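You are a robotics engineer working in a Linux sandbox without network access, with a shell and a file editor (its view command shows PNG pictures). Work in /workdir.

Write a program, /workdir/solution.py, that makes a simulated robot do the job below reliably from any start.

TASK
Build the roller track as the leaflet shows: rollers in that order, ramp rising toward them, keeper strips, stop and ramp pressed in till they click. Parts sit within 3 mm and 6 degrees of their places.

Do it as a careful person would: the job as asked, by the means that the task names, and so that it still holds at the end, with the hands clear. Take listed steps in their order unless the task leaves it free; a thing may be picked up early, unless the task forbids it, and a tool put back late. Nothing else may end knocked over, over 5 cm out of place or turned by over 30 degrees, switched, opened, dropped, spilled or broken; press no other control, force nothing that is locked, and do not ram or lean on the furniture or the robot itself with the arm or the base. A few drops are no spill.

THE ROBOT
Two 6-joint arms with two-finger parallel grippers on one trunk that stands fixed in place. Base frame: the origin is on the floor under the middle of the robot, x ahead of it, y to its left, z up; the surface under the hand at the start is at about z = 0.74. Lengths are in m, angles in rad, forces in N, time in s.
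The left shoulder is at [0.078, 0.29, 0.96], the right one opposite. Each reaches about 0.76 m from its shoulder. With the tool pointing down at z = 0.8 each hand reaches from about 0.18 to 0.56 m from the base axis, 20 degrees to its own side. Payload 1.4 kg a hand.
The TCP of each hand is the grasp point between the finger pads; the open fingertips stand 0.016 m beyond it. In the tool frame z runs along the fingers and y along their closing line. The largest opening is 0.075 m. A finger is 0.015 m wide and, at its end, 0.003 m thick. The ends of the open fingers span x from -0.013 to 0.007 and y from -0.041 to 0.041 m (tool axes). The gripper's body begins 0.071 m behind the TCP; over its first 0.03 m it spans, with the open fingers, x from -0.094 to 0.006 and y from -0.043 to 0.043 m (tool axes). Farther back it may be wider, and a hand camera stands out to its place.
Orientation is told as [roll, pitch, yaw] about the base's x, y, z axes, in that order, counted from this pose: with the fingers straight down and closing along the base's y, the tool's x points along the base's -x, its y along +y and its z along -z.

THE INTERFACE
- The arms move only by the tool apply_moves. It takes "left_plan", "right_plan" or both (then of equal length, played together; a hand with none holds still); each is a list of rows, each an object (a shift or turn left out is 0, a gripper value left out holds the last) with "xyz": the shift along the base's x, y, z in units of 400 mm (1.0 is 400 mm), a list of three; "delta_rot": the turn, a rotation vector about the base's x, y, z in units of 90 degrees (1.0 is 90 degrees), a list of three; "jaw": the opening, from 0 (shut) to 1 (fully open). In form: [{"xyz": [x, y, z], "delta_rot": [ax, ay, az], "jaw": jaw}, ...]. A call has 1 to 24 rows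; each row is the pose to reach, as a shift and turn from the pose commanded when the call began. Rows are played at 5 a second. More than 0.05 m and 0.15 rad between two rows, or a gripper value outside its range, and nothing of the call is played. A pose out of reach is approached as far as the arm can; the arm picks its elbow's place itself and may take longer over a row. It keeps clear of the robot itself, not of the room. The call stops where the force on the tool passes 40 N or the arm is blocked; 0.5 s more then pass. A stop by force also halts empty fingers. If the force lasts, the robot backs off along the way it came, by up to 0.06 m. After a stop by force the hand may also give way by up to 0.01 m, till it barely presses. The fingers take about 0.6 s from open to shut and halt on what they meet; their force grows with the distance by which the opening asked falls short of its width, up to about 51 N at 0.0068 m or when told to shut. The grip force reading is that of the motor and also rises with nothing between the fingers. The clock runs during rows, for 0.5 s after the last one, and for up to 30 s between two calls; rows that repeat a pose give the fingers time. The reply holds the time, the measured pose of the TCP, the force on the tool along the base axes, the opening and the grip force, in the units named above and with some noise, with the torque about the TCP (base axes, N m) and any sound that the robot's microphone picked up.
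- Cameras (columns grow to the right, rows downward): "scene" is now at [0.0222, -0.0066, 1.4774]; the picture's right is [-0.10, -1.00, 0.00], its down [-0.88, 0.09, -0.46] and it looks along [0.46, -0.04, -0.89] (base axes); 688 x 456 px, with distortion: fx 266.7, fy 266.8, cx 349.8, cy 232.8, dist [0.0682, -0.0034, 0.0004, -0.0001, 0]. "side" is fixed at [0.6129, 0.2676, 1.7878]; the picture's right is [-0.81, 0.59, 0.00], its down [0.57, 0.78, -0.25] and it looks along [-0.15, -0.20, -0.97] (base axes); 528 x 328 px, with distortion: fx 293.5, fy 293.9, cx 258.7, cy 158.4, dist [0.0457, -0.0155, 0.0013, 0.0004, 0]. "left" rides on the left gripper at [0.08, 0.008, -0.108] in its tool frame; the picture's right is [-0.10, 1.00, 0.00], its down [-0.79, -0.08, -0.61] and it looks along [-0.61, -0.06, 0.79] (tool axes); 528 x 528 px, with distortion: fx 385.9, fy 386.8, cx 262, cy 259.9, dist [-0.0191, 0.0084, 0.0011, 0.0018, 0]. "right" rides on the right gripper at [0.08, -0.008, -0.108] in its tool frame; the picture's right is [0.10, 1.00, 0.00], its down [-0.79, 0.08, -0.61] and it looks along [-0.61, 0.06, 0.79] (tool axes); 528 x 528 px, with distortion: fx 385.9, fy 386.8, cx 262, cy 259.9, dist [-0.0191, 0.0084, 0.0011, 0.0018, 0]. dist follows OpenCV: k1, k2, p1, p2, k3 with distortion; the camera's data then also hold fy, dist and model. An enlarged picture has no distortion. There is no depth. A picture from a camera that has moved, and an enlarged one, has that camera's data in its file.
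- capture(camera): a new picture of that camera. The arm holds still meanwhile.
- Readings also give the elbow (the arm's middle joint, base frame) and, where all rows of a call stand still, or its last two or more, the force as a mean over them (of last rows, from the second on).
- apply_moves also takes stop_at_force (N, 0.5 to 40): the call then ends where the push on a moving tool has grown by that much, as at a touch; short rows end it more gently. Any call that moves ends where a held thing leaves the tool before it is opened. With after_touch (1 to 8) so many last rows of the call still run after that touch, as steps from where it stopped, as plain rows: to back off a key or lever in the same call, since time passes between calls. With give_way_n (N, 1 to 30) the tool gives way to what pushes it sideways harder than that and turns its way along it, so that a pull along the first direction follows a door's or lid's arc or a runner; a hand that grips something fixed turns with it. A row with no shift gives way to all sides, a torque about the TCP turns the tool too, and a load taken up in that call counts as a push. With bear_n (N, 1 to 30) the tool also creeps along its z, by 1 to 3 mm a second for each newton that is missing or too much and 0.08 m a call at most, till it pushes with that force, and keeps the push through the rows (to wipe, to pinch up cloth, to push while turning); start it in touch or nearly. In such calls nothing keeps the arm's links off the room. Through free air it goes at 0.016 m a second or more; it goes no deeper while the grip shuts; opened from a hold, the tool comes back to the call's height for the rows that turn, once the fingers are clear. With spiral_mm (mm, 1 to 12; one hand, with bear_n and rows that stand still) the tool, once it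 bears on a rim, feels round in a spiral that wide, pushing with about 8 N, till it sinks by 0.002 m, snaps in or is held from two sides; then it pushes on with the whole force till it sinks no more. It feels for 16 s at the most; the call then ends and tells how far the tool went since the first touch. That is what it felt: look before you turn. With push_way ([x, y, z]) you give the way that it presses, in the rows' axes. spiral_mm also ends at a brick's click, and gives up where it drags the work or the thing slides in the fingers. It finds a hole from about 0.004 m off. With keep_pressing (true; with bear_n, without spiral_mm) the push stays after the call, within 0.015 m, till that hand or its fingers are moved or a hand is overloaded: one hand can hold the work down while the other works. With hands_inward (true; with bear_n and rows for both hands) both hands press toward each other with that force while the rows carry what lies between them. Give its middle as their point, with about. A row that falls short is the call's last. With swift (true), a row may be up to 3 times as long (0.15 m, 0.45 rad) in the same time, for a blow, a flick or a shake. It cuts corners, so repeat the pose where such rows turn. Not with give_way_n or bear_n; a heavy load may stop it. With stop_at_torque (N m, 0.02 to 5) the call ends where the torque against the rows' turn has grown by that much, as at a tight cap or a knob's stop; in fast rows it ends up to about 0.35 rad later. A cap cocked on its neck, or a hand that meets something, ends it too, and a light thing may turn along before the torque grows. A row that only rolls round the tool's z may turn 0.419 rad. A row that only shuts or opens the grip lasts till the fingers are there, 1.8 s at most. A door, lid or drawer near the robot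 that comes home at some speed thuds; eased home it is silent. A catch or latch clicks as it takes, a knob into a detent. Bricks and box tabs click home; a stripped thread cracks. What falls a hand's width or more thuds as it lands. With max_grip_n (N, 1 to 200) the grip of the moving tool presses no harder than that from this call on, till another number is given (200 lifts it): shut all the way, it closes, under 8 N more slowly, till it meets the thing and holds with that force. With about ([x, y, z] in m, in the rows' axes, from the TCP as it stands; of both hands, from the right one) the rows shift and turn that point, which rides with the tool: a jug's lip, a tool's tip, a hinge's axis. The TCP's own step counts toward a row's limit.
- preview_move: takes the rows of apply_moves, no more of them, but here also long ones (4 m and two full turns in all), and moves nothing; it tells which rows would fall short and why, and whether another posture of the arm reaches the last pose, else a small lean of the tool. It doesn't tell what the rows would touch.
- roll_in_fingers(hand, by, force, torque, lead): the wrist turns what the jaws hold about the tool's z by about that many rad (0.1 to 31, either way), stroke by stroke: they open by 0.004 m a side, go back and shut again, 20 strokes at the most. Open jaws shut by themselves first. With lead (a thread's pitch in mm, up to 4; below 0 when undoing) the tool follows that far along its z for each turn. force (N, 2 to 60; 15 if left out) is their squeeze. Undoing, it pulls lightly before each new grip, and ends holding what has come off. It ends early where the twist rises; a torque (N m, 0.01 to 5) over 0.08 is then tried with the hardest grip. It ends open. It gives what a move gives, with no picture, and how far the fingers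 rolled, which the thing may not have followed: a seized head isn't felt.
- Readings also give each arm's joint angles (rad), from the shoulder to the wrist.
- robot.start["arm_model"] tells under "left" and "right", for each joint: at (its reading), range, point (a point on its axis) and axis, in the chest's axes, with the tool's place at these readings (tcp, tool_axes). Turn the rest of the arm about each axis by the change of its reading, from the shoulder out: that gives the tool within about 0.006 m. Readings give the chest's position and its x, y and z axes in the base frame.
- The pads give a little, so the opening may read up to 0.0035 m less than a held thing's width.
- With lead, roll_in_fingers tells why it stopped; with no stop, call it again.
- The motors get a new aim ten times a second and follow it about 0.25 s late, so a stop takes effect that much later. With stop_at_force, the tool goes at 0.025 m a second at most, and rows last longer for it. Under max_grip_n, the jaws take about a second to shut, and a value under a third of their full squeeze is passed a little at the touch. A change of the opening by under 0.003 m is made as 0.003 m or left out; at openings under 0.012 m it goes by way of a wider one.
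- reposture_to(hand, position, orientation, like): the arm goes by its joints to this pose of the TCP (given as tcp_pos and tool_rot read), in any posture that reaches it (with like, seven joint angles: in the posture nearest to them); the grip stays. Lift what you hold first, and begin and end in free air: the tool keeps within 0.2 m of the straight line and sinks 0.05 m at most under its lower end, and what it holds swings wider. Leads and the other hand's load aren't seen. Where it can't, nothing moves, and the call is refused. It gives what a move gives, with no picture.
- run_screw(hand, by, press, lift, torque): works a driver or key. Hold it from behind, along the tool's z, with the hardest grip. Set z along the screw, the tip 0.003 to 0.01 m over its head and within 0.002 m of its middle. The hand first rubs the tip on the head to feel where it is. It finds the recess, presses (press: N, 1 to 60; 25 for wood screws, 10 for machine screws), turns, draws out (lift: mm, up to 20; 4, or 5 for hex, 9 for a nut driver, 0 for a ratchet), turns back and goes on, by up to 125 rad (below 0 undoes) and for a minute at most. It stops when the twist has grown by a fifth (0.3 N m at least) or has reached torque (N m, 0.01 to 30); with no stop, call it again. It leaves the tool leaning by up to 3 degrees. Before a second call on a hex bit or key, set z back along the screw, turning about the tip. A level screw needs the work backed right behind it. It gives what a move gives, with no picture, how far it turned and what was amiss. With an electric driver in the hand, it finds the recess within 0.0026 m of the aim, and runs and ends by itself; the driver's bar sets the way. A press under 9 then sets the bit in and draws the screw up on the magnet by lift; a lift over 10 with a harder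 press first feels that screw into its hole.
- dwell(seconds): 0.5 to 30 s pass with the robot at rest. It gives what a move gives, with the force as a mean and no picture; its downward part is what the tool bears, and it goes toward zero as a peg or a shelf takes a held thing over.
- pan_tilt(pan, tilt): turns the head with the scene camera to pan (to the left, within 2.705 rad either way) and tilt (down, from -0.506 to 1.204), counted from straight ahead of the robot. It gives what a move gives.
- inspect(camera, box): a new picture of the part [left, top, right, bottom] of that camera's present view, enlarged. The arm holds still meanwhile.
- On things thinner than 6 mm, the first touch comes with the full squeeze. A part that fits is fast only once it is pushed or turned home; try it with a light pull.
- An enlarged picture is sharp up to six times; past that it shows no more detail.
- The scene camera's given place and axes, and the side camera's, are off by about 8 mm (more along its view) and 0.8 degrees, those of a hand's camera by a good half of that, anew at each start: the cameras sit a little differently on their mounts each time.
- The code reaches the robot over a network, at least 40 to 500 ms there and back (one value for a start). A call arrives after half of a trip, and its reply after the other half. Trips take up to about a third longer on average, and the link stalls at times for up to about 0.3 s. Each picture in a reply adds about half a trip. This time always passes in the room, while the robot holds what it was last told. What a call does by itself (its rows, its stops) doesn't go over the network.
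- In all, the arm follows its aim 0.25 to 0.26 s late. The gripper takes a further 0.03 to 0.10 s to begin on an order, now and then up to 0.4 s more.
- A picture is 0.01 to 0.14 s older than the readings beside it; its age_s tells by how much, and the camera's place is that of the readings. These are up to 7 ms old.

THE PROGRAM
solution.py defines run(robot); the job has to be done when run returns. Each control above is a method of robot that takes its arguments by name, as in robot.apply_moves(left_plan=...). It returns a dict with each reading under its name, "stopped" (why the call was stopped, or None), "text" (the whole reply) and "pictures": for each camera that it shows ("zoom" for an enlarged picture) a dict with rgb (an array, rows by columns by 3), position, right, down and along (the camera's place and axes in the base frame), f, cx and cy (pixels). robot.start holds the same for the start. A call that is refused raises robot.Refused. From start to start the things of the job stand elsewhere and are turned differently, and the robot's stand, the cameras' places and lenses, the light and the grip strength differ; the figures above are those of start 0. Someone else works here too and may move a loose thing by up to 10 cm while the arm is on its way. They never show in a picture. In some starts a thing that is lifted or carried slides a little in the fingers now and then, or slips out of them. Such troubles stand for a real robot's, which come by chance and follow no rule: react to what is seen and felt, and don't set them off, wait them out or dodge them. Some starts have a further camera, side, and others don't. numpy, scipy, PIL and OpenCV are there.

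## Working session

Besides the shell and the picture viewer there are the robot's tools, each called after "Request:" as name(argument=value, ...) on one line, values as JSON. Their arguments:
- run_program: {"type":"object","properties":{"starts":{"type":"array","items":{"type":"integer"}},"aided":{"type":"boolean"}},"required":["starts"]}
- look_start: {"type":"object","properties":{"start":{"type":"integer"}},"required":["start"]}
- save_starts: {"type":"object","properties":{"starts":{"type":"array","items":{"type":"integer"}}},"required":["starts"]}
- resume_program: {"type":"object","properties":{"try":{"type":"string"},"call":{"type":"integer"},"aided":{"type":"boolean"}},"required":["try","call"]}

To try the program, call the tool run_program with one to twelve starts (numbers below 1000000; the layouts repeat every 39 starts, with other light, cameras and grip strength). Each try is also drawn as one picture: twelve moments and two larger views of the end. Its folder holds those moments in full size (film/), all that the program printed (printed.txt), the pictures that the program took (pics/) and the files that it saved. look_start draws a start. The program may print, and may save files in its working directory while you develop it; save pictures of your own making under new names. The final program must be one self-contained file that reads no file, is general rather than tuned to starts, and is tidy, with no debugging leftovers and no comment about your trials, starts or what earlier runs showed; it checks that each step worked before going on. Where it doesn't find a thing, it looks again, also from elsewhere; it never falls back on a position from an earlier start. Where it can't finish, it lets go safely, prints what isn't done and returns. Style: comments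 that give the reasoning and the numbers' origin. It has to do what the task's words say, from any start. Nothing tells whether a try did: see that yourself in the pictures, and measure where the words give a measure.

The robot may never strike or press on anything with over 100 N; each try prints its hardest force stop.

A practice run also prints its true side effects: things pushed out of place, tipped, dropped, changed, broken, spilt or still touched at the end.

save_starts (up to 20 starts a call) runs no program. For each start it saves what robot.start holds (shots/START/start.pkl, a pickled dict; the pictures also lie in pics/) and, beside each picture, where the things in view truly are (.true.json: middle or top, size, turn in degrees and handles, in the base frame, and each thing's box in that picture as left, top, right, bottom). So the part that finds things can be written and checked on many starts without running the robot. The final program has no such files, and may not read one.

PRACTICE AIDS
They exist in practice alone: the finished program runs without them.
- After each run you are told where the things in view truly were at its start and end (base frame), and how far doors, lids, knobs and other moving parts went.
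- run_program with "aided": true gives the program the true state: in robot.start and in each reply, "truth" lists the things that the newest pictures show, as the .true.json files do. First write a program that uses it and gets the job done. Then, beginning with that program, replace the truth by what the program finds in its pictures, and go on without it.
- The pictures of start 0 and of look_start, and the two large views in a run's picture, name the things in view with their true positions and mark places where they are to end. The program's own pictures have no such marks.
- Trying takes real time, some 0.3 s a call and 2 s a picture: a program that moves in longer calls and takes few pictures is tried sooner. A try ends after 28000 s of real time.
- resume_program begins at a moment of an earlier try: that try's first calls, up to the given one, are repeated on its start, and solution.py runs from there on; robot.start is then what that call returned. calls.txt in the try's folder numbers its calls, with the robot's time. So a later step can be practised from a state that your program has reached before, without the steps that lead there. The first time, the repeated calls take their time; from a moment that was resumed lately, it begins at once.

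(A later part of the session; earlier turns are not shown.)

```bash
cd /workdir; cat src/55_arm.py src/60_calibration.py
```

```text
# ---------------------------------------------------------------- an arm

# The hand cameras as the pictures' data place them on the tool.
MOUNTS = {"left": pose(rot([-0.4963, -0.5476, 1.6021]), [0.08, 0.0077, -0.107]),
          "right": pose(rot([-0.5335, -0.4839, 1.4159]), [0.08, -0.0079, -0.1075])}
# What may be off between readings and truth, as standard deviations: the shoulder's place and
# turn, the joints' zeros, their give under load (rad per N m, about GIVE), the camera's mount.
GIVE = np.array([0, 0.001, 0.002, 0.01, 0.015, 0.005])
ARM_DOUBT = np.r_[np.array([12, 8, 6]) * MM, np.array([0.8, 1.2, 0.8]) * DEG, np.array([0.7, 1.3, 1.3, 3.5, 2, 2.5]) * DEG,
                  0.5 * GIVE + 0.0007, np.array([2.3, 2.3, 5.4]) * MM, [0.45 * DEG] * 3]
LAG = np.array([0.005, 0.012, 0.010, 0.007, 0.007, 0.007])  # rad by which friction holds each joint back
STIFFNESS = np.array([78, 76, 72, 13, 10, 10])  # N m for each rad between aim and reading, from the force readings
RUN_UP = 0.025  # a fine move ends by sinking this far
ROUND_TIP = np.array([[0.02, 0, TIP], [-0.02, 0, TIP], [0, 0.02, TIP], [0, -0.02, TIP]])


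class Trouble(Exception):
    """A step didn't go as planned."""


class Link:
    """The robot, and its newest readings."""

    def __init__(self, robot):
        self.robot, self.last = robot, robot.start
        self.snaps = self.pops = 0  # how many parts were heard going home, and coming out again

    def call(self, control, **arguments):
        try:
            self.last = getattr(self.robot, control)(**arguments)
        except self.robot.Refused as refusal:
            raise Trouble(refusal) from refusal
        heard = " ".join(line for line in self.last["text"].splitlines() if "heard" in line)
        self.snaps += heard.count("snap") + heard.count("click")
        self.pops += heard.count("pop")
        return self.last

    def picture(self, camera, rows=None):
        data = self.robot.capture(camera=camera)["pictures"][camera]
        return Picture({**data, "rgb": data["rgb"][:rows]})

    def enlarged(self, camera, part):
        return Picture(self.robot.inspect(camera=camera, box=[int(b) for b in part])["pictures"]["zoom"])


class Arm:
    """Poses named T are true ones, in the frame of the survey; q and aim are as the robot counts them."""

    def __init__(self, link, hand):
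        self.link, self.hand = link, hand
        self.aim = self.reading
        self.fault = np.zeros(len(ARM_DOUBT))
        self.doubt = np.diag(ARM_DOUBT ** 2)
        self.lag, self.side, self.runs = LAG.copy(), np.ones(6), 0  # of the approaches at the present place
        self.retreat = None  # while the hand is at the other one: its way out, and the fingers' opening for that
        self.shunned = []  # poses at which something went wrong
        self.adrift = False  # a stop has reset the aim, to a pose that is only roughly known
        self.shoulder = shift(0.06, 0.3 * SIDE[hand], 0.96)
        self.held = self.width = None  # the part in the fingers, and its width there
        self.grip = self.meant = None  # its pose in the tool's frame: as last seen, and as it was meant

    def read(self, name):
        return np.array(self.link.last[f"{self.hand}_{name}"], float)

    @property
    def reading(self):
        roll, pitch, yaw = self.read("tool_rot")
        return pose(rot_z(yaw) @ rot_y(pitch) @ rot_x(roll) @ DOWN, self.read("tcp_pos"))

    @property
    def q(self):
        return joint_angles(self.hand, self.reading)[0]

    @property
    def gap(self):
        return float(self.read("finger_gap"))

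    @property
    def base(self):
        return self.shoulder @ motion(self.fault[:6]) @ inv(self.shoulder)

    @property
    def mount(self):
        return MOUNTS[self.hand] @ motion(self.fault[18:])

    @property
    def T(self):
        return self.tool_at(self.q)

    def bend(self, q):
        """By how much the links' angles differ from the motors'."""
        return self.fault[6:12] + (GIVE + self.fault[12:18]) * gravity_torques(self.hand, q)

    def tool_at(self, q):
        return self.base @ chain(self.hand, q + self.bend(q))[0]

    def angles_for(self, T):
        links = joint_angles(self.hand, inv(self.base) @ T)[0]
        return links - self.bend(links - self.bend(links))

    def leeway(self, T, gap=FULL_GAP):
        """How far (rad) the poses T (..., 4, 4) keep the arm from its joints' ends, from full stretch
        and from the robot's body; 0.1 m counts as 1 rad there."""
        shape, T = T.shape[:-2], T.reshape(-1, 4, 4)
        links, slack = joint_angles(self.hand, inv(self.base) @ T)
        q = links - self.bend(np.array([0, 1.0, 1.0, 0.9, 1.57, 0]))
        straight = np.minimum(q[:, 2], links[:, 2]) - np.arctan2(0.06, 0.245) - WORKING_BEND
        leeway = np.minimum(np.minimum(q - Q_LOW, Q_HIGH - q).min(1), np.where(straight > 0, straight, 4 * (slack - 0.008)))
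        # The body must be clear of the hand where it truly is, and where the robot takes it to be.
        i = np.flatnonzero((T[:, 0, 3] < 0.4) & (leeway > -0.2))
        if len(i):
            rooms = [body_room(self.hand, at, q[i], np.broadcast_to(gap, len(T))[i]) for at in (T[i], tool_poses(self.hand, q[i]))]
            leeway[i] = np.minimum(leeway[i], 10 * (np.minimum(rooms[0] + 0.004, rooms[1]) - 0.003))
        return leeway.reshape(shape)

    def camera_slopes(self, q):
        """The camera's pose, and its small motions (own frame) by each fault and by each joint."""
        T, P, A = chain(self.hand, q + self.bend(q))
        camera = T @ self.mount
        joints = adjoint(inv(camera)) @ np.vstack([np.cross(P, A).T, A.T])
        camera = self.base @ camera
        base = adjoint(inv(camera) @ self.base @ self.shoulder)
        return camera, np.hstack([base, joints, joints * gravity_torques(self.hand, q), np.eye(6)]), joints

    def look(self, rows=None):
        """A picture of the hand's camera, placed by the arm's model."""
        pic = self.link.picture(self.hand, rows)
        pic.at = self.T @ self.mount
        return pic

    def within_reach(self, T):
        """The pose near T that keeps each joint off its ends; a row out of reach would cut the call short."""
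        return chain(self.hand, np.clip(joint_angles(self.hand, T)[0], Q_LOW + 0.02, Q_HIGH - 0.02))[0]

    def play(self, aims, jaw=None, may_stop=False, **options):
        """Goes through the aims, with rows put in where two lie too far apart for one step."""
        aims, rows = [self.within_reach(T) for T in aims], []
        for a, b in zip([self.aim] + aims, aims):
            far, turn = apart(a, b)
            n = int(max(far / 0.04, turn / 0.13)) + 1
            rows += [self.within_reach(blend(a, b, (i + 1) / n)) for i in range(n)]
        while rows:
            now, rows = rows[:20], rows[20:]
            plan = [{"xyz": list((T - self.aim)[:3, 3] / 0.4),
                     "delta_rot": list(log_rot(T[:3, :3] @ self.aim[:3, :3].T) / (np.pi / 2))} for T in now]
            if jaw is not None:
                for row in plan:
                    row["jaw"] = float(np.clip(jaw / FULL_GAP, 0, 1))
            reply = self.link.call("apply_moves", **{self.hand + "_plan": plan}, **options)
            self.aim = now[-1]
            if reply["stopped"] or "out of reach" in reply["text"]:
                self.aim, self.adrift = self.reading, True
                if not may_stop:
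                    raise Trouble(reply["stopped"] or "a pose is out of reach")
                break
            # An overloaded arm eases off without a word. It is then farther from its aim than its load explains.
            if apart(self.aim, self.reading)[0] > 0.025 + norm(self.read("ft_force")) / 250:
                note("   eased off")
                self.aim, self.adrift = self.reading, True
                break

    def regain_aim(self):
        """Rows count from the commanded pose, which a stop leaves unknown; this control sets it outright."""
        here = self.reading
        self.link.call("reposture_to", hand=self.hand, position=list(self.read("tcp_pos")),
                       orientation=list(self.read("tool_rot")), like=list(self.read("joint angles")))
        note(" regained", mmdeg(inv(here) @ self.reading))
        self.aim, self.adrift = here, False

    def aim_for(self, T, lead=0.0):
        return chain(self.hand, self.angles_for(T) + lead)[0]

    def fingers(self, gap, **options):
        self.play([self.aim] * 2, gap, **options)

    def nudge(self, d, steps=1, **options):
        """A straight move from the present aim."""
        self.play([moved(self.aim, np.multiply(d, (i + 1) / steps)) for i in range(steps)], **options)

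    def way_to(self, goal, bulge):
        """Poses from here to the goal: the wrist swings round the shoulder, and its joints turn evenly."""
        ends = [inv(self.base) @ T for T in (self.T, goal)]
        wrists = [apply(T, -WRIST_TO_TCP) - self.shoulder[:3, 3] for T in ends]
        a, b = [np.r_[norm(w[:2]), heading(w), w[2], joint_angles(self.hand, T)[0]] for w, T in zip(wrists, ends)]
        n = int(max((apart(*ends)[0] + 2 * bulge) / 0.025, np.abs(b - a).max() / 0.08)) + 1
        way = []
        for t in np.linspace(0, 1, n + 1):
            out, swing, high, *q = a + (b - a) * t
            R, more = chain(self.hand, q)[0][:3, :3], bulge * np.sin(np.pi * t) ** 0.6
            wrist = self.shoulder[:3, 3] + rot_z(swing) @ [out + more, 0, high + more / 2]
            way.append(self.base @ pose(R, wrist + R @ WRIST_TO_TCP))
        return way

    def travel(self, goal, terrain, clear=0.015, jaw=None):
        """Goes to the goal, no higher than keeps the hand and its load clear of everything."""
        gap = self.gap if jaw is None else jaw
        points = hand_points(max(self.gap, gap))[::2]
        # Reach permitting, there is room for a moving hand to sag by 12 mm, and for its load to swing by 17 degrees.
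        sag = np.full(len(points), 0.012)
        if self.held:
            load = apply(self.grip, self.held.kind.skin[::3])
            points, sag = np.vstack([points, load]), np.r_[sag, 0.012 + 0.3 * np.linalg.norm(load, axis=1)]
        ways, clear = [], clear + 0.01 * self.adrift
        for share, bulge in product((1, 0.5, 0), (0, 0.04, 0.08, 0.13)):
            way = self.way_to(goal, bulge)
            lifts = [terrain.shortfall(apply(T, points) - np.outer(share * sag, UP)) + clear for T in way]
            heights = np.array(way)[:, 2, 3] + np.maximum(lifts, 0)
            heights = np.max([np.pad(heights, 2, "edge")[k:k + len(way)] for k in range(5)], axis=0)
            heights = np.minimum(np.maximum.accumulate(heights), np.maximum.accumulate(heights[::-1])[::-1])
            way = [moved(T, (z - T[2, 3]) * UP) for T, z in zip(way, heights)]
            leeway = self.leeway(np.array(way[1:]), gap)
            cost = np.maximum(0.1 - leeway, 0).sum() + bulge + 1.5 * (1 - share) + 100 * (leeway.min() < -0.15)
            ways.append((cost, way, share))
            if leeway.min() > 0.1:
                break
        cost, way, share = min(ways, key=lambda w: w[0])
        if share < 1: note("   low travel", share, "%.2f" % cost)
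        if cost > 100:
            raise Trouble("no way within reach")
        # The arm cuts corners, so it rests a row at the top of the lift and before sinking.
        aims = [self.aim_for(T) for T in way[:1] + way + way[-1:] + [goal]]
        self.lag, self.runs = np.clip(0.5 * (self.lag + LAG), 0, 2 * LAG), 0
        self.play(aims[:2])
        self.play(aims[2:], jaw)

    def miss(self, T, points, back=UP):
        """How far the worst of these points of the tool is off; along `back` it matters less."""
        miss = apply(T, points) - apply(self.T, points)
        return float(np.linalg.norm(miss - 0.6 * np.outer(miss @ back, back), axis=1).max())

    def approach(self, T, back=UP, run=RUN_UP):
        """Friction and play leave each joint on the side it came from. So every joint comes from
        a set side, and the last stretch is straight, against `back`."""
        q, before = self.angles_for(T), self.angles_for(moved(T, run * back))
        self.side = np.where(q - before < -0.002, -1, 1)
        swing = before - self.side * np.maximum(4 * LAG - np.abs(q - before), 0)
        way = [before, swing, swing, (swing + before) / 2, before]
        way += [self.angles_for(moved(T, d * back)) for d in np.linspace(run, 0, int(run / 0.006) + 1)[1:]] + [q]
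        self.play([chain(self.hand, a + self.side * self.lag)[0] for a in way])

    def learn(self, T):
        """Takes in what the last approach missed. The arm lands 0.4 mm off by chance, so the misses are averaged."""
        if self.adrift:
            self.aim, self.adrift = chain(self.hand, self.q + self.side * self.lag)[0], False
        else:
            self.runs += 1
            self.lag = self.lag + self.side * (self.angles_for(T) - self.q) / min(self.runs + 0.4, 4)

    def settle(self, T, within=0.001, points=ROUND_TIP, back=UP, tries=5):
        """Brings these points of the tool to where they lie with the tool at T."""
        for attempt in range(tries):
            self.approach(T, back)
            done = self.miss(T, points, back) < within * (1 + 0.15 * attempt) and not self.adrift
            self.learn(T)
            if done:
                break
        note("  settle", self.hand, attempt, np.round((T - self.T)[:3, 3] * 1e3, 1), "%.2f" % (apart(T, self.T)[1] / DEG))

    def trace(self, way, **options):
        """Goes on from the first of these poses, which the arm has approached, through the others.
        A joint that turns back has to take up its friction from the other side."""
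        q = np.array([self.angles_for(T) for T in way])
        leads = self.side * (self.lag - 1.6 * LAG * (self.side * np.diff(q, axis=0) < 0))
        aims = [chain(self.hand, a)[0] for a in q[1:] + leads]
        self.play(aims + aims[-1:], **options)

    def glide(self, start, end, step=0.006, **options):
        n = int(apart(start, end)[0] / step) + 1
        self.trace([blend(start, end, i / n) for i in range(n + 1)], **options)

    def bear(self, q, forces):
        """With the fingertips resting on something at the joint angles q, presses with these forces in turn.
        A plain lower aim would push sideways too, since the joints aren't equally soft."""
        T, points, axes = chain(self.hand, q)
        levers = np.cross(axes, apply(T, TIP * UP) - points)
        torques = np.array(forces) @ levers.T
        angles = q + torques * (1 / STIFFNESS + GIVE) + np.clip(torques / STIFFNESS, -LAG, LAG)
        self.play([chain(self.hand, a)[0] for a in [*angles, angles[-1]]], may_stop=True)


# ---------------------------------------------------------------- where the hands truly are

def compound(things):
    """Several things as one shape, in the base frame."""
    s = Shape()
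    for t in things:
        E, R = t.shape.edges, t.T[:3, :3]
        s.edges += list(np.c_[apply(t.T, E[:, :3]), apply(t.T, E[:, 3:6]), E[:, 6:9] @ R.T, E[:, 9:12] @ R.T, E[:, 12:]])
        for V in t.shape.corners:
            s.solid(apply(t.T, V) / MM)
    return s.done()


def root(covariance):
    """A spread (standard motions as columns) with this covariance."""
    return np.linalg.cholesky(covariance + 1e-12 * np.eye(len(covariance)))


def own_hand(arm):
    """The gripper as a hider in its own camera's pictures."""
    fingers = make_gripper(arm.gap)
    del fingers.planes[-1]  # the camera itself
    return fingers, inv(arm.mount), 1.5 * MM


def view_pose(arm, R, point, distance, pixel=(262, 170)):
    """The tool pose of orientation R whose camera has the point at that pixel (above the fingers)."""
    ray = unit([(pixel[0] - 262) / 386, (pixel[1] - 260) / 386, 1])
    return pose(R, point - R @ apply(arm.mount, ray * distance))


class Calibration:
    """The readings are off by up to 25 mm and 7 degrees. This fits each arm's faults, and small
    corrections to the fixtures' places, to what the hand cameras see of the fixtures."""

    def __init__(self, arms, fixtures):
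        self.arms, self.fixtures = arms, fixtures
        self.first = [t.T for t in fixtures]
        self.sights = []  # arm, joint angles, fixture's index (None: the fingers), fit
        self.prior = np.r_[ARM_DOUBT, ARM_DOUBT, [0.001, 0.001, 0.2 * DEG] * len(fixtures)]
        self.x = np.zeros(len(self.prior))

    def solve(self):
        n = len(ARM_DOUBT)
        for _ in range(4):
            H, g = np.diag(self.prior ** -2), -self.x / self.prior ** 2
            for arm, q, k, fit in self.sights:
                J, own = np.zeros((6, len(self.x))), slice(n * self.arms.index(arm), n * (self.arms.index(arm) + 1))
                back = adjoint(inv(fit.T))
                noise = np.linalg.inv(fit.info + np.eye(6) / 0.05 ** 2)
                if k is None:
                    expected = inv(arm.mount)
                    J[:, own][:, 18:] = -back
                else:
                    camera, faults, joints = arm.camera_slopes(q)
                    expected = inv(camera) @ self.fixtures[k].T
                    J[:, own] = -back @ faults
                    J[[0, 1, 5], 2 * n + 3 * k + np.arange(3)] = 1
                    joints = back @ joints * 0.001  # each joint's play
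                    noise += joints @ joints.T + np.diag([0.2 * MM] * 3 + [0.001] * 3) ** 2
                miss, W = log_pose(inv(expected) @ fit.T), np.linalg.inv(noise)
                W /= 1 + miss @ W @ miss / 40 * (len(self.sights) > 12)  # a wrong fit counts for little
                H, g = H + J.T @ W @ J, g + J.T @ W @ miss
            self.x += np.linalg.solve(H, g)
            for i, arm in enumerate(self.arms):
                arm.fault = self.x[n * i:n * i + n].copy()
                arm.doubt = np.linalg.inv(H)[n * i:n * i + n, n * i:n * i + n]
            for t, T, (x, y, yaw) in zip(self.fixtures, self.first, self.x[2 * n:].reshape(-1, 3)):
                t.T = T @ pose(rot_z(yaw), (x, y, 0))

    def see_fingers(self, arm):
        spread = adjoint(arm.mount) @ root(arm.doubt[18:, 18:] + np.diag([0.0005] * 3 + [0.002] * 3) ** 2)
        fit = fit_shape(arm.look(), own_hand(arm)[0], inv(arm.mount), spread)
        note(arm.hand, "fingers %.2f" % fit.share)
        if fit.share > 0.5:
            self.sights.append((arm, None, None, fit))
            self.solve()

    def see_fixtures(self, arm, parts):
        """Finds the whole bench in a picture, then each fixture on its own. Gives the number found."""
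        pic, q, hand, count = arm.look(), arm.q, own_hand(arm), len(self.sights)
        camera, faults, joints = arm.camera_slopes(q)
        doubt = faults @ arm.doubt @ faults.T + joints @ joints.T * 0.002 ** 2
        shape = compound(self.fixtures + [t for t in parts if t.kind.round])
        bench = fit_shape(pic, shape, inv(camera), adjoint(camera) @ root(doubt), [hand], 6)
        pic.at = inv(bench.T)
        keep("cal", pic, arm, items=[(t.kind.name, t.T) for t in self.fixtures])
        for k, t in enumerate(self.fixtures if bench.share > 0.42 else ()):
            hiders = [hand] + hiders_in(pic, [u for u in self.fixtures + parts if u is not t], 1.5 * MM)
            fit = fit_shape(pic, t.shape, bench.T @ t.T, np.diag([0.0015] * 3 + [0.5 * DEG] * 3), hiders)
            if fit.share > 0.55 and fit.seen > 500:
                self.sights.append((arm, q, k, fit))
        note(" cal %.2f" % bench.share, [(k, round(float(f.share), 2)) for _, _, k, f in self.sights[count:]], mmdeg(inv(camera) @ pic.at))
        self.solve()
        return len(self.sights) - count
```

```bash
cd /workdir; cat src/62_grasps.py src/65_plan.py
```

```text
# ---------------------------------------------------------------- ways to hold a part

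X, Y = np.eye(3)[:2]


def tool_on(point, closing, approach, tilt=0, depth=0):
    """A tool pose whose fingers lie over a point and end `depth` beyond it (mm), tilted about the closing line."""
    approach = rot(closing * tilt * DEG) @ approach
    return pose(np.c_[np.cross(closing, approach), closing, approach], (point + depth * approach) * MM - TIP * approach)


def grasp(held, width, cost, at=None, span=None):
    """held: the tool's pose in the part's frame, with the part flat to the pads and `width` mm wide.
    A grasp from askew begins `at` another pose, where the part spans more. cost: how poor a hold it is."""
    return held, width * MM, cost, held if at is None else at, (span or width) * MM


def fits_hand(kind, held, width):
    """Whether the part keeps off the palm, and touches the fingers only where they are to take it."""
    P = apply(inv(held), kind.skin[::4])
    beside = np.c_[P[:, 0], np.abs(P[:, 1]) - width / 2, P[:, 2]]
    return PALM.gap(P[::2]).min() > 0.006 and ONE_FINGER.gap(beside[beside[:, 1] > MM]).min(initial=1.0) > 0


class Grasps:
    """A table of grasps, each also with the hand turned half round, and on each of the part's twins."""

    def __init__(self, kind, rows):
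        table = [(twin @ held @ flip, width, cost, twin @ at @ flip, span)
                 for held, width, cost, at, span in rows for flip in EITHER_WAY
                 if fits_hand(kind, held @ flip, width) for twin in kind.twins]
        keys = np.round([np.r_[row[3][:3].ravel(), row[1]] for row in table], 5) + 0.0
        table = [table[i] for i in np.unique(keys, axis=0, return_index=True)[1]]
        self.held, self.width, self.cost, self.at, self.span = [np.array(column) for column in zip(*table)]
        self.square = np.abs(self.at - self.held).max((1, 2)) < 0.03
        if kind is CARTON_STOP:  # the camera can't tell how it has swung if it sees it from straight above or below
            self.cost += 3 * (np.abs(unit((self.held @ MOUNTS["left"])[:, :3, 3] - kind.middle)[:, 2]) > 0.93)


def roller_grasps():
    """By its end faces, above the hubs. That centres it in the one direction in which it fits tightly."""
    for above, cost in ((9.5, 0), (11.5, 0.6)):
        yield grasp(tool_on(above * UP, Y, -UP), 40, cost)


def fallen_roller_grasps():
    """Across the drum. One that stands on end is taken aslant, so that the hand can lay it flat."""
    for tilt in range(-60, 61, 20):
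        for along in (0, 10, -10):
            yield grasp(tool_on(along * Y, X, -UP, tilt, 3), 36.2, abs(along) / 10)


def standing_strip_grasps():
    """Across the head, at the places that come to lie between two rollers."""
    for x in (0, 52, -52):
        for tilt in range(-30, 31, 10):
            for depth, lean in ((8.5, 0), (6, 0), (6, 10), (6, 20)):
                point, R = np.array([x, 0, 38 - depth]), rot_x(lean * DEG)
                cost = (tilt / 30) ** 2 + abs(x) / 100 + (8.5 - depth) / 3 + lean / 4
                yield grasp(tool_on(point, Y, -UP, tilt), 13.2, cost, tool_on(point, R @ Y, R @ -UP, tilt), 13.2 + lean / 8)


def lying_strip_grasps():
    """From the head's top to the web's edge, or to the step under the head.

    Many strips lie beyond the reach of an upright hand. Fingertips that end at different heights
    lean the hand; and a tilted hand that comes from askew turns the strip toward the robot.
    """
    ways = [(0, web, head, (web + 2) / 2 * (web > -2) + (head + 1) / 4 * (head > -1))
            for web, head in ((-3, -3), (-1.5, -1.5), (-1.2, -5), (0.3, -5), (-1.2, 1.5), (0.3, 0.3))]
    ways += [(30, 3, 3 - 8 * np.tan(lean * DEG), 4 + lean / 10) for lean in (15, 25, 33, 40)]
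    for x in range(-80, 81, 20):
        for tilt in (0, -15, 15, -30, 30, 45, -45):
            for z, low, top, cost in ways:
                # A tilted fingertip ends in a corner, 6 mm from its middle.
                tip = np.array([x, (low + top) / 2 + 6 * np.sin(abs(tilt) * DEG), (38 + z) / 2])
                closing = unit([0, top - low, 38 - z])
                axes = np.array([closing, np.cross(closing, -X)])
                for askew in (0, 15, 28)[:3 if abs(tilt) >= 30 and top > 0 and z == 0 else 1]:
                    R = rot_y(-askew * np.sign(tilt) * DEG)
                    yield grasp(tool_on(tip, *axes, tilt), 38 - z, cost + (tilt / 30) ** 2 + (x / 70) ** 2 + askew / 3,
                                tool_on(tip, *axes @ R.T, tilt),
                                (38 - z) / np.cos(askew * DEG) + 24 * np.tan(askew * DEG))


def stop_grasps():
    for tilt in range(0, 181, 15):
        for z in (50, 60):
            yield grasp(tool_on(z * UP, Y, -UP, tilt, 7), 50, 0.3 + (z - 50) / 30)
        if tilt >= 90:
            yield grasp(tool_on(12 * UP, Y, -UP, tilt, 7), 43.2, 0.8)
    for tilt in range(0, 91, 15):
        yield grasp(tool_on(56 * UP, X, -UP, tilt, 7), 20.8, 0)


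def ramp_grasps():
    for tilt in range(-180, 180, 15):
        for point, cost in (((0, 0, 18), 0), ((-3, 0, 29), 0.4), ((0, 0, 10), 0.4)):
            yield grasp(tool_on(np.array(point), Y, -UP, tilt, 6), 43.2, cost)
        for z, cost in ((18, 0), (26, 0.4)):
            yield grasp(tool_on(z * UP, X, -UP, tilt, 5), 29.2, cost)
    # By as much as stands out of its pocket, in case it has to come out again.
    yield grasp(tool_on(30 * UP, X, -UP, 0, 5), 29.2, 3)
    yield grasp(tool_on(np.array([-6, 0, 36]), Y, -UP, 0, 4), 43.2, 4)


GRASPS = {kind.shape: Grasps(kind, rows) for kind, rows in (
    (ROLLERS["white"], roller_grasps()), (KEEPER, [*standing_strip_grasps(), *lying_strip_grasps()]),
    (CARTON_STOP, stop_grasps()), (ENTRY_RAMP, ramp_grasps()))}
ACROSS_DRUM = Grasps(ROLLERS["white"], fallen_roller_grasps())


class Fitting:
    """How a part goes into its seat, by heights over that seat (mm). rim: where it can first catch;
    drop: where it is let go; deep: from here on it finds its way alone; top: where it is pressed."""

    def __init__(self, rim, drop, deep, top=0.0):
        self.rim, self.drop, self.deep, self.top = np.array([rim, drop, deep, top]) * MM


FITS = {ROLLER: Fitting(14, 0, 2.5), STRIP: Fitting(29, 5, 9, 39), STOP: Fitting(29, 4, 12, 71), RAMP: Fitting(29, 10, 14, 40.5)}


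# ---------------------------------------------------------------- planning

NEVER = 1000.0
TIP_COSTS = np.array([NEVER, 8, 3, 1.2, 0.5, 0.1, 0])  # by the number of MARGINS kept
BODY_COSTS = np.array([NEVER, NEVER, 8, 4, 1.5, 0.4, 0])
SPARE = 0.008  # the fingers open this much wider than the part
STAND_OFF = 0.09  # from this far back a hand comes to take a part from the other
HAND_HULL = make_gripper(FULL_GAP).hull


def carried(T, P):
    """The points P (n, 3), or a set for each pose, moved by each of the poses T."""
    return P @ T[:, :3, :3].transpose(0, 2, 1) + T[:, None, :3, 3]


def reach_costs(arm, T, gap):
    leeway = arm.leeway(T, np.minimum(gap, FULL_GAP))
    slant = np.arccos(np.clip(-T[..., 2, 2], -1, 1))
    costs = np.where(leeway > 0.06, 3 * np.clip(1 - leeway / 0.3, 0, 1) ** 2 + slant ** 2, NEVER)
    for bad in arm.shunned:
        costs += 3 * (np.linalg.norm((T - bad) * [0.08, 0.08, 0.08, 1], axis=(-2, -1)) < 0.03)
    return costs


def over_mat(T, width):
    """Which of the tool poses keep the hand off the mat."""
    fingers = ONE_FINGER.hull + np.multiply.outer(width / 2, Y)[:, None]
    P = np.concatenate([fingers, fingers * [1, -1, 1], np.broadcast_to(PALM.hull, (len(T),) + PALM.hull.shape)], 1)
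    return (carried(T, P)[..., 2] + np.where(P[..., 2] > -0.012, 1.5, -5) * MM).min(1) > TABLE


def hand_costs(arm, terrain, T, width, spare=SPARE):
    """What it costs the arm to stand at the poses T and to open and shut there."""
    costs = reach_costs(arm, T, width + spare) + NEVER * ~over_mat(T, width + spare)
    tip = np.tile(FINGER_POINTS[:, 2] > -0.012, 2)
    for step in ("body", "open", "shut"):
        i = np.flatnonzero(costs < NEVER)
        room = terrain.room(carried(T[i], BODY_POINTS if step == "body" else finger_points(width[i] + spare * (step == "open"))))
        cost = BODY_COSTS[room] if step == "body" else np.where(tip, TIP_COSTS[room], BODY_COSTS[room]) / 2
        costs[i] += cost.max(1, initial=0) + NEVER * (cost >= NEVER / 2).any(1)
    return costs


FIELD_LOW, FIELD_STEP = np.array([-0.125, -0.09, -0.23]), 0.003


@cache
def hand_field(gap_mm):
    """Distances from a hand, in a grid round it."""
    free = np.ones((88, 61, 93), bool)
    free[tuple(np.round((make_gripper(gap_mm * MM).skin(0.003) - FIELD_LOW) / FIELD_STEP).astype(int).T)] = False
    return (distance_transform_edt(free) * FIELD_STEP).astype(np.float32)


@cache
def taking_hands(shape):
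    """The grasps by which a part can be taken from the other hand, and for each the points of the
    taking hand and of its way in."""
    g = GRASPS[shape]
    takers = np.flatnonzero(g.square & (g.width < 0.02 if shape is STRIP else True))
    P = np.concatenate([finger_points(g.width[takers] + k * SPARE)[:, k::9] for k in (0, 2)], 1)
    P = np.concatenate([P, P[:, P[0, :, 2] > 0] - 0.03 * UP, np.broadcast_to(BODY_POINTS[::4], (len(P),) + BODY_POINTS[::4].shape)], 1)
    return takers, carried(g.at[takers], P).astype(np.float32)


@cache
def meeting_costs(shape, held, width):
    """What each of those grasps costs while the first hand holds the part. held: that tool pose, flattened."""
    field, back = hand_field(round((width + SPARE) / MM)), inv(np.reshape(held, (4, 4)))
    takers, points = taking_hands(shape)
    at = points @ (back[:3, :3].T / FIELD_STEP).astype(np.float32)
    at = (at + ((back[:3, 3] - FIELD_LOW) / FIELD_STEP + 0.5).astype(np.float32)).astype(np.int32)
    room = field.ravel()[np.ravel_multi_index(np.moveaxis(at, -1, 0), field.shape, mode="clip")].min(1)
    # The robot refuses to move once the middle of one camera is within about 45 mm of the other hand.
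    T = back @ GRASPS[shape].at[takers]
    cameras = T[:, :3, :3] @ CAMERA + T[:, :3, 3], np.einsum("ni,nij->nj", CAMERA - T[:, :3, 3], T[:, :3, :3])
    room = np.minimum(room, np.minimum(*map(PALM.gap, cameras)) - 0.048)
    return np.where(room > 0.008, 2 * np.clip(1 - room / 0.025, 0, 1), NEVER)


def meeting_places(kind):
    """Poses in which one hand can offer a part to the other, well above the bench."""
    tips = [(pitch, roll) for pitch in (0, -22, 22) for roll in (-45, 45, -20, 20, -70, 70)] + [(0, 0)]
    for x, yaws in ((0.32, (0, 25, -25, 70, -70)), (0.39, (0, 45, -45, 90))):
        for yaw in yaws:
            for pitch, roll in tips:
                for spin in range(0, 360, 180 if kind is KEEPER else 90):
                    R = rot_z(yaw * DEG) @ rot_y(pitch * DEG) @ rot_x(roll * DEG) @ rot_z(spin * DEG)
                    yield pose(R, [x, 0, TABLE + 0.12 + 0.07 * abs(np.sin(pitch * DEG))] - R @ kind.middle)


def fingertips_on(arm, spot, leans=(0, 20, 30, 40, 48, -20, -35, -48)):
    """Tool poses that put the lowest corner of the shut fingertips on the spot, or their flat ends if upright."""
    away, tips = heading(spot - arm.shoulder[:3, 3]), ONE_FINGER.hull[ONE_FINGER.hull[:, 2] > 0]
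    tips = np.vstack([tips, tips * [1, -1, 1]])
    turns = [rot_z(away + side * DEG) @ rot_y(-lean * DEG) @ rot_z(spin * DEG) @ DOWN
             for lean in leans for side in (0, 25, -25, 60, -60)[:5 if lean else 1] for spin in range(0, 360, 30)]
    return np.array([pose(R, spot - R @ tips[tips @ R[2] < (tips @ R[2]).min() + 0.5 * MM].mean(0)) for R in turns])


def trailed(kind, T, spot, pull):
    """The poses through which a part at T goes when pulled at a spot. A strip's far end follows like a trailer."""
    poses = []
    tail = apply(T, [-0.095 * np.sign((spot - T[:3, 3]) @ T[:3, 0]), 0, 0.013])
    for step in np.linspace(0, 1, 7)[1:]:
        there = spot + step * pull
        turn = wrap(heading(tail - there) - heading(tail - spot)) if kind is KEEPER else 0.0
        poses.append(shift(*there) @ pose(rot_z(turn)) @ shift(*-spot) @ T)
    return np.array(poses)


class Dragging:
    """Plans how to pull a part, with the shut fingertips pressed on it, to where a hand can take it."""

    PULLS = [length * rot_z(a)[0] for length in (0.025, 0.045, 0.07, 0.1) for a in np.arange(16) * np.pi / 8]

    def __init__(self, bench, part):
        self.bench, self.part, self.grasps = bench, part, GRASPS[part.shape]
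        self.rest, g = bench.terrain(part), self.grasps
        # The grasps that keep clear of the mat do so wherever the part is pulled.
        usable = np.flatnonzero(over_mat(part.T @ g.at, g.span + SPARE))
        self.usable = usable[np.argsort(g.cost[usable])][::1 + len(usable) // 400]
        self.good = self.usable[g.cost[self.usable] < g.cost[self.usable].min() + 4]

    def spots(self, T):
        """Where the part can be pressed on: a strip near its ends, the others in the middle."""
        kind, top = self.part.kind, raise_to(np.zeros(GRID, np.float32), self.part.shape, T)
        spots = apply(T, [(-0.085, 0, 0.013), (0.085, 0, 0.013)] if kind is KEEPER else [kind.middle])
        return np.c_[spots[:, :2], top[cell(spots)]]

    def pulls(self, T, spot):
        """The pulls that run into nothing, each with the pose after it. The part may come off what it lies on."""
        skin = self.part.kind.skin[::4]
        rubbing, on_mat = (self.rest.room(apply(T, skin)) < 3).sum(), self.bench.mat[cell(apply(T, skin))].mean()
        for pull in self.PULLS:
            poses = trailed(self.part.kind, T, spot, pull)
            P = carried(poses, skin)
            if (self.rest.room(P) < 3).sum(1).max() <= rubbing and self.bench.mat[cell(P[-1])].mean() >= min(on_mat, 0.9):
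                yield pull, poses[-1]

    def lack(self, T):
        """How far the good grasps are from being within reach; it shows the way when one pull isn't enough."""
        return min(np.maximum(0.25 - arm.leeway(T @ self.grasps.at[self.good], self.grasps.span[self.good]), 0).min() for arm in self.bench.arms)

    def taking_cost(self, T):
        g, i = self.grasps, self.usable
        return min((g.cost[i] + hand_costs(arm, self.rest, T @ g.at[i], g.span[i])).min() for arm in self.bench.arms)

    def hands(self, spot):
        """For each arm that can put its fingertips on the spot: its best tool poses, and their costs."""
        for arm in self.bench.arms:
            tools = fingertips_on(arm, spot)
            costs = self.hand_costs(arm, tools)
            best = np.argsort(costs)[:min(24, (costs < NEVER).sum())]
            if len(best):
                yield arm, tools[best], costs[best]

    def hand_costs(self, arm, tools):
        return hand_costs(arm, self.rest, shift(0, 0, 0.004) @ tools, np.zeros(len(tools)), 0)

    def ways(self, T):
        """All that a hand can do with the part at T: its cost, and arm, tool pose, pull and the part's pose after it."""
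        for spot in self.spots(T):
            hands = list(self.hands(spot))
            for pull, end in self.pulls(T, spot) if hands else ():
                costs = [(own + self.hand_costs(arm, shift(*pull) @ tools), arm, tools) for arm, tools, own in hands]
                cost, arm, tools = min(costs, key=lambda c: c[0].min())
                # Going back to where it has lain before leads nowhere.
                again = any(far < 0.015 and turn < 5 * DEG for far, turn in (apart(end, was) for was in self.part.trail))
                if cost.min() < NEVER:
                    yield 2 + 0.4 * cost.min() + 10 * norm(pull) + 20 * again, (arm, tools[cost.argmin()], pull, end)

    def best(self):
        """The first of the pulls, four at most, that end with the part easiest to take."""
        if self.part.kind.round and any(map(self.part.lies_at, cradles(self.bench.fixtures))):
            raise Trouble("a roller in its cradle can't be taken")
        starts, best = [(0.0, self.part.T, None)], (NEVER, None)
        for depth in range(4):
            ends = [(spent + cost, way[3], first or way) for spent, T, first in starts for cost, way in self.ways(T)]
            ends.sort(key=lambda end: end[0] + 30 * self.lack(end[1]))
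            for spent, T, first in ends[:20] + ends[20::1 + len(ends) // 25]:
                best = min(best, (spent + self.taking_cost(T), first), key=lambda b: b[0])
            note(" drag depth", depth, len(ends), "%.1f" % best[0])
            if best[0] < 14 + 8 * depth:
                break
            starts = []
            for end in ends:
                if len(starts) < 5 and all(np.dot(apart(end[1], other[1]), (1, 0.1)) > 0.04 + 0.02 * depth for other in starts):
                    starts.append(end)
        if best[1] is None:
            raise Trouble(f"no hand reaches the {self.part.kind.name}")
        return best[1]


def goal_costs(arm, terrain, T, width):
    """From an upright hand the camera sees best whether a part lies over its place."""
    return hand_costs(arm, terrain, T, width, SPARE / 2) + 8 * (1 + T[:, 2, 2])


def rough_costs(bench, kind, parts, seats):
    """What it costs to bring each of the parts to each of the seats, with no other part in the way."""
    g, terrain = GRASPS[kind.shape], bench.terrain(*bench.parts)
    goals = [bench.channel.T @ moved(seat, FITS[kind.shape].drop * UP) for seat in seats]
    takes = np.array([[hand_costs(arm, terrain, p.T @ g.at, g.span) + g.cost + 1 for arm in bench.arms] for p in parts])
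    puts = np.array([[np.min([goal_costs(arm, terrain, T @ twin @ g.held, g.width) for twin in kind.twins], axis=0)
                      for arm in bench.arms] for T in goals])
    straight = (takes[:, None] + puts).min((2, 3))
    passed = (takes.min(2)[:, None] + puts.min(2)[:, ::-1]).min(2) + (NEVER if kind.round else 8)
    there = [[p.lies_at(bench.channel.T @ seat) for seat in seats] for p in parts]
    return np.where(there, 0.0, np.minimum(np.minimum(straight, passed), 30.0))


class Plan:
    """The cheapest ways to get a part to one of its goals: straight, by setting it down and taking
    it anew, or from hand to hand. A stop on the way is (what, the part's pose there, cost)."""

    def __init__(self, bench, part, seat):
        self.bench, self.arms, self.part, self.seat = bench, bench.arms, part, seat
        self.grasps, self.terrain = GRASPS[part.shape], bench.terrain(part)
        goal = bench.channel.T @ moved(seat, FITS[part.shape].drop * UP)
        self.stops = [("goal", goal @ twin, 0.0) for twin in part.kind.twins]
        self.takers = self.onward = None

    def widen(self):
        """Takes in the stops on the way, for up to two changes of grip."""
        g, kind = self.grasps, self.part.kind
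        self.stops += [("rest", T, 5.0) for T in self.bench.resting_places(self.part, self.terrain)]
        if not kind.round:
            self.stops += [("air", T, 5.0) for T in meeting_places(kind)]
        self.takers = i = taking_hands(self.part.shape)[0]
        # For each arm, stop and taking grasp: the cost from there on.
        self.onward = np.full((2, len(self.stops), len(i)), NEVER)
        there = [self.stop_costs(k, g.held[i], g.width[i]) for k in (0, 1)]
        for _ in range(2):
            self.onward = np.array([c + g.cost[i] + self.to_go(k, g.held[i], g.width[i], c).min(0) for k, c in enumerate(there)])

    def stop_costs(self, k, held, widths):
        """What it costs arm k to stand at each stop, with each of these grasps."""
        arm, rows = self.arms[k], []
        for what, T, cost in self.stops:
            tools = T @ held
            if what == "air":
                wrist = carried(tools, -WRIST_TO_TCP[None])[:, 0] - apply(T, self.part.kind.middle)
                low = carried(tools, HAND_HULL)[..., 2].min(1) < TABLE + 0.07
                costs = reach_costs(arm, tools, widths + 3 * SPARE) + NEVER * (low | (wrist[:, 1] * SIDE[arm.hand] < 0.02))
                i = np.flatnonzero(costs < NEVER)
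                costs[i] += NEVER * (arm.leeway(tools[i] @ shift(0, 0, -STAND_OFF), widths[i] + 3 * SPARE) < 0)
                rows.append(cost / 2 + costs)
            elif what == "rest":
                rows.append(cost / 2 + hand_costs(arm, self.terrain, tools, widths, SPARE / 2))
            else:
                rows.append(goal_costs(arm, self.terrain, tools, widths))
        return np.array(rows)

    def to_go(self, k, held, widths, there=None):
        """For each stop and each of these grasps of arm k, the cost of all that remains if that stop is next."""
        total = self.stop_costs(k, held, widths) if there is None else there.copy()
        if self.stops[-1][0] == "air":
            meet = np.array([meeting_costs(self.part.shape, tuple(T.ravel()), w) for T, w in zip(held, widths)])
        for s, (what, _, _) in enumerate(self.stops):
            if what == "rest":
                total[s] += self.onward[:, s].min()
            elif what == "air":
                good = self.onward[1 - k, s] < NEVER
                total[s] += (meet[:, good] + self.onward[1 - k, s, good]).min(1, initial=NEVER)
        return total

    def first_step(self):
        """From where the part lies: the cost of the whole way, the arm that takes it, and the grasp."""
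        g, best = self.grasps, (NEVER, None, None)
        for k, arm in enumerate(self.arms):
            costs = hand_costs(arm, self.terrain, self.part.T @ g.at, g.span) + g.cost
            i = np.argsort(costs)[:min((costs < NEVER).sum(), 250)]
            if len(i):
                costs = costs[i] + self.to_go(k, g.held[i], g.width[i]).min(0)
                best = min(best, (costs.min(), arm, i[costs.argmin()]), key=lambda b: b[0])
        if best[0] > 6 and self.onward is None:  # a stop on the way costs that much at least
            self.widen()
            return self.first_step()
        return best

    def next_stop(self, arm):
        """For the part as the arm now holds it: what comes next (None: nothing will do), the part's pose
        there, and the other hand's grasp."""
        # Fingers that hold a roller too deep land on the walls, and it drops the last bit.
        k, held = self.arms.index(arm), inv(arm.grip) @ shift(0, 0, -0.003 * self.part.kind.round)
        total = self.to_go(k, held[None], np.array([arm.width]))[:, 0]
        if total.min() > 8 and self.onward is None:
            self.widen()
            return self.next_stop(arm)
        what, T, _ = self.stops[total.argmin()]
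        note("next", what, "cost %.1f" % total.min(), np.round(T[:3, 3], 3))
        if total.min() >= NEVER or what != "air":
            return what if total.min() < NEVER else None, T, None
        costs = meeting_costs(self.part.shape, tuple(held.ravel()), arm.width) + self.onward[1 - k, total.argmin()]
        return what, T, self.takers[costs.argmin()]


class Detour(Plan):
    """For a part that lies so that no grasp leads on to its seat: any grasp will do to get it to the free mat."""

    def first_step(self):
        g = self.grasps = ACROSS_DRUM if self.part.kind.round else self.grasps
        costs = np.array([hand_costs(arm, self.terrain, self.part.T @ g.at, g.span) + g.cost for arm in self.arms])
        k, i = np.unravel_index(costs.argmin(), costs.shape)
        return costs[k, i], self.arms[k] if costs[k, i] < NEVER else None, i

    def next_stop(self, arm):
        return None, None, None
```

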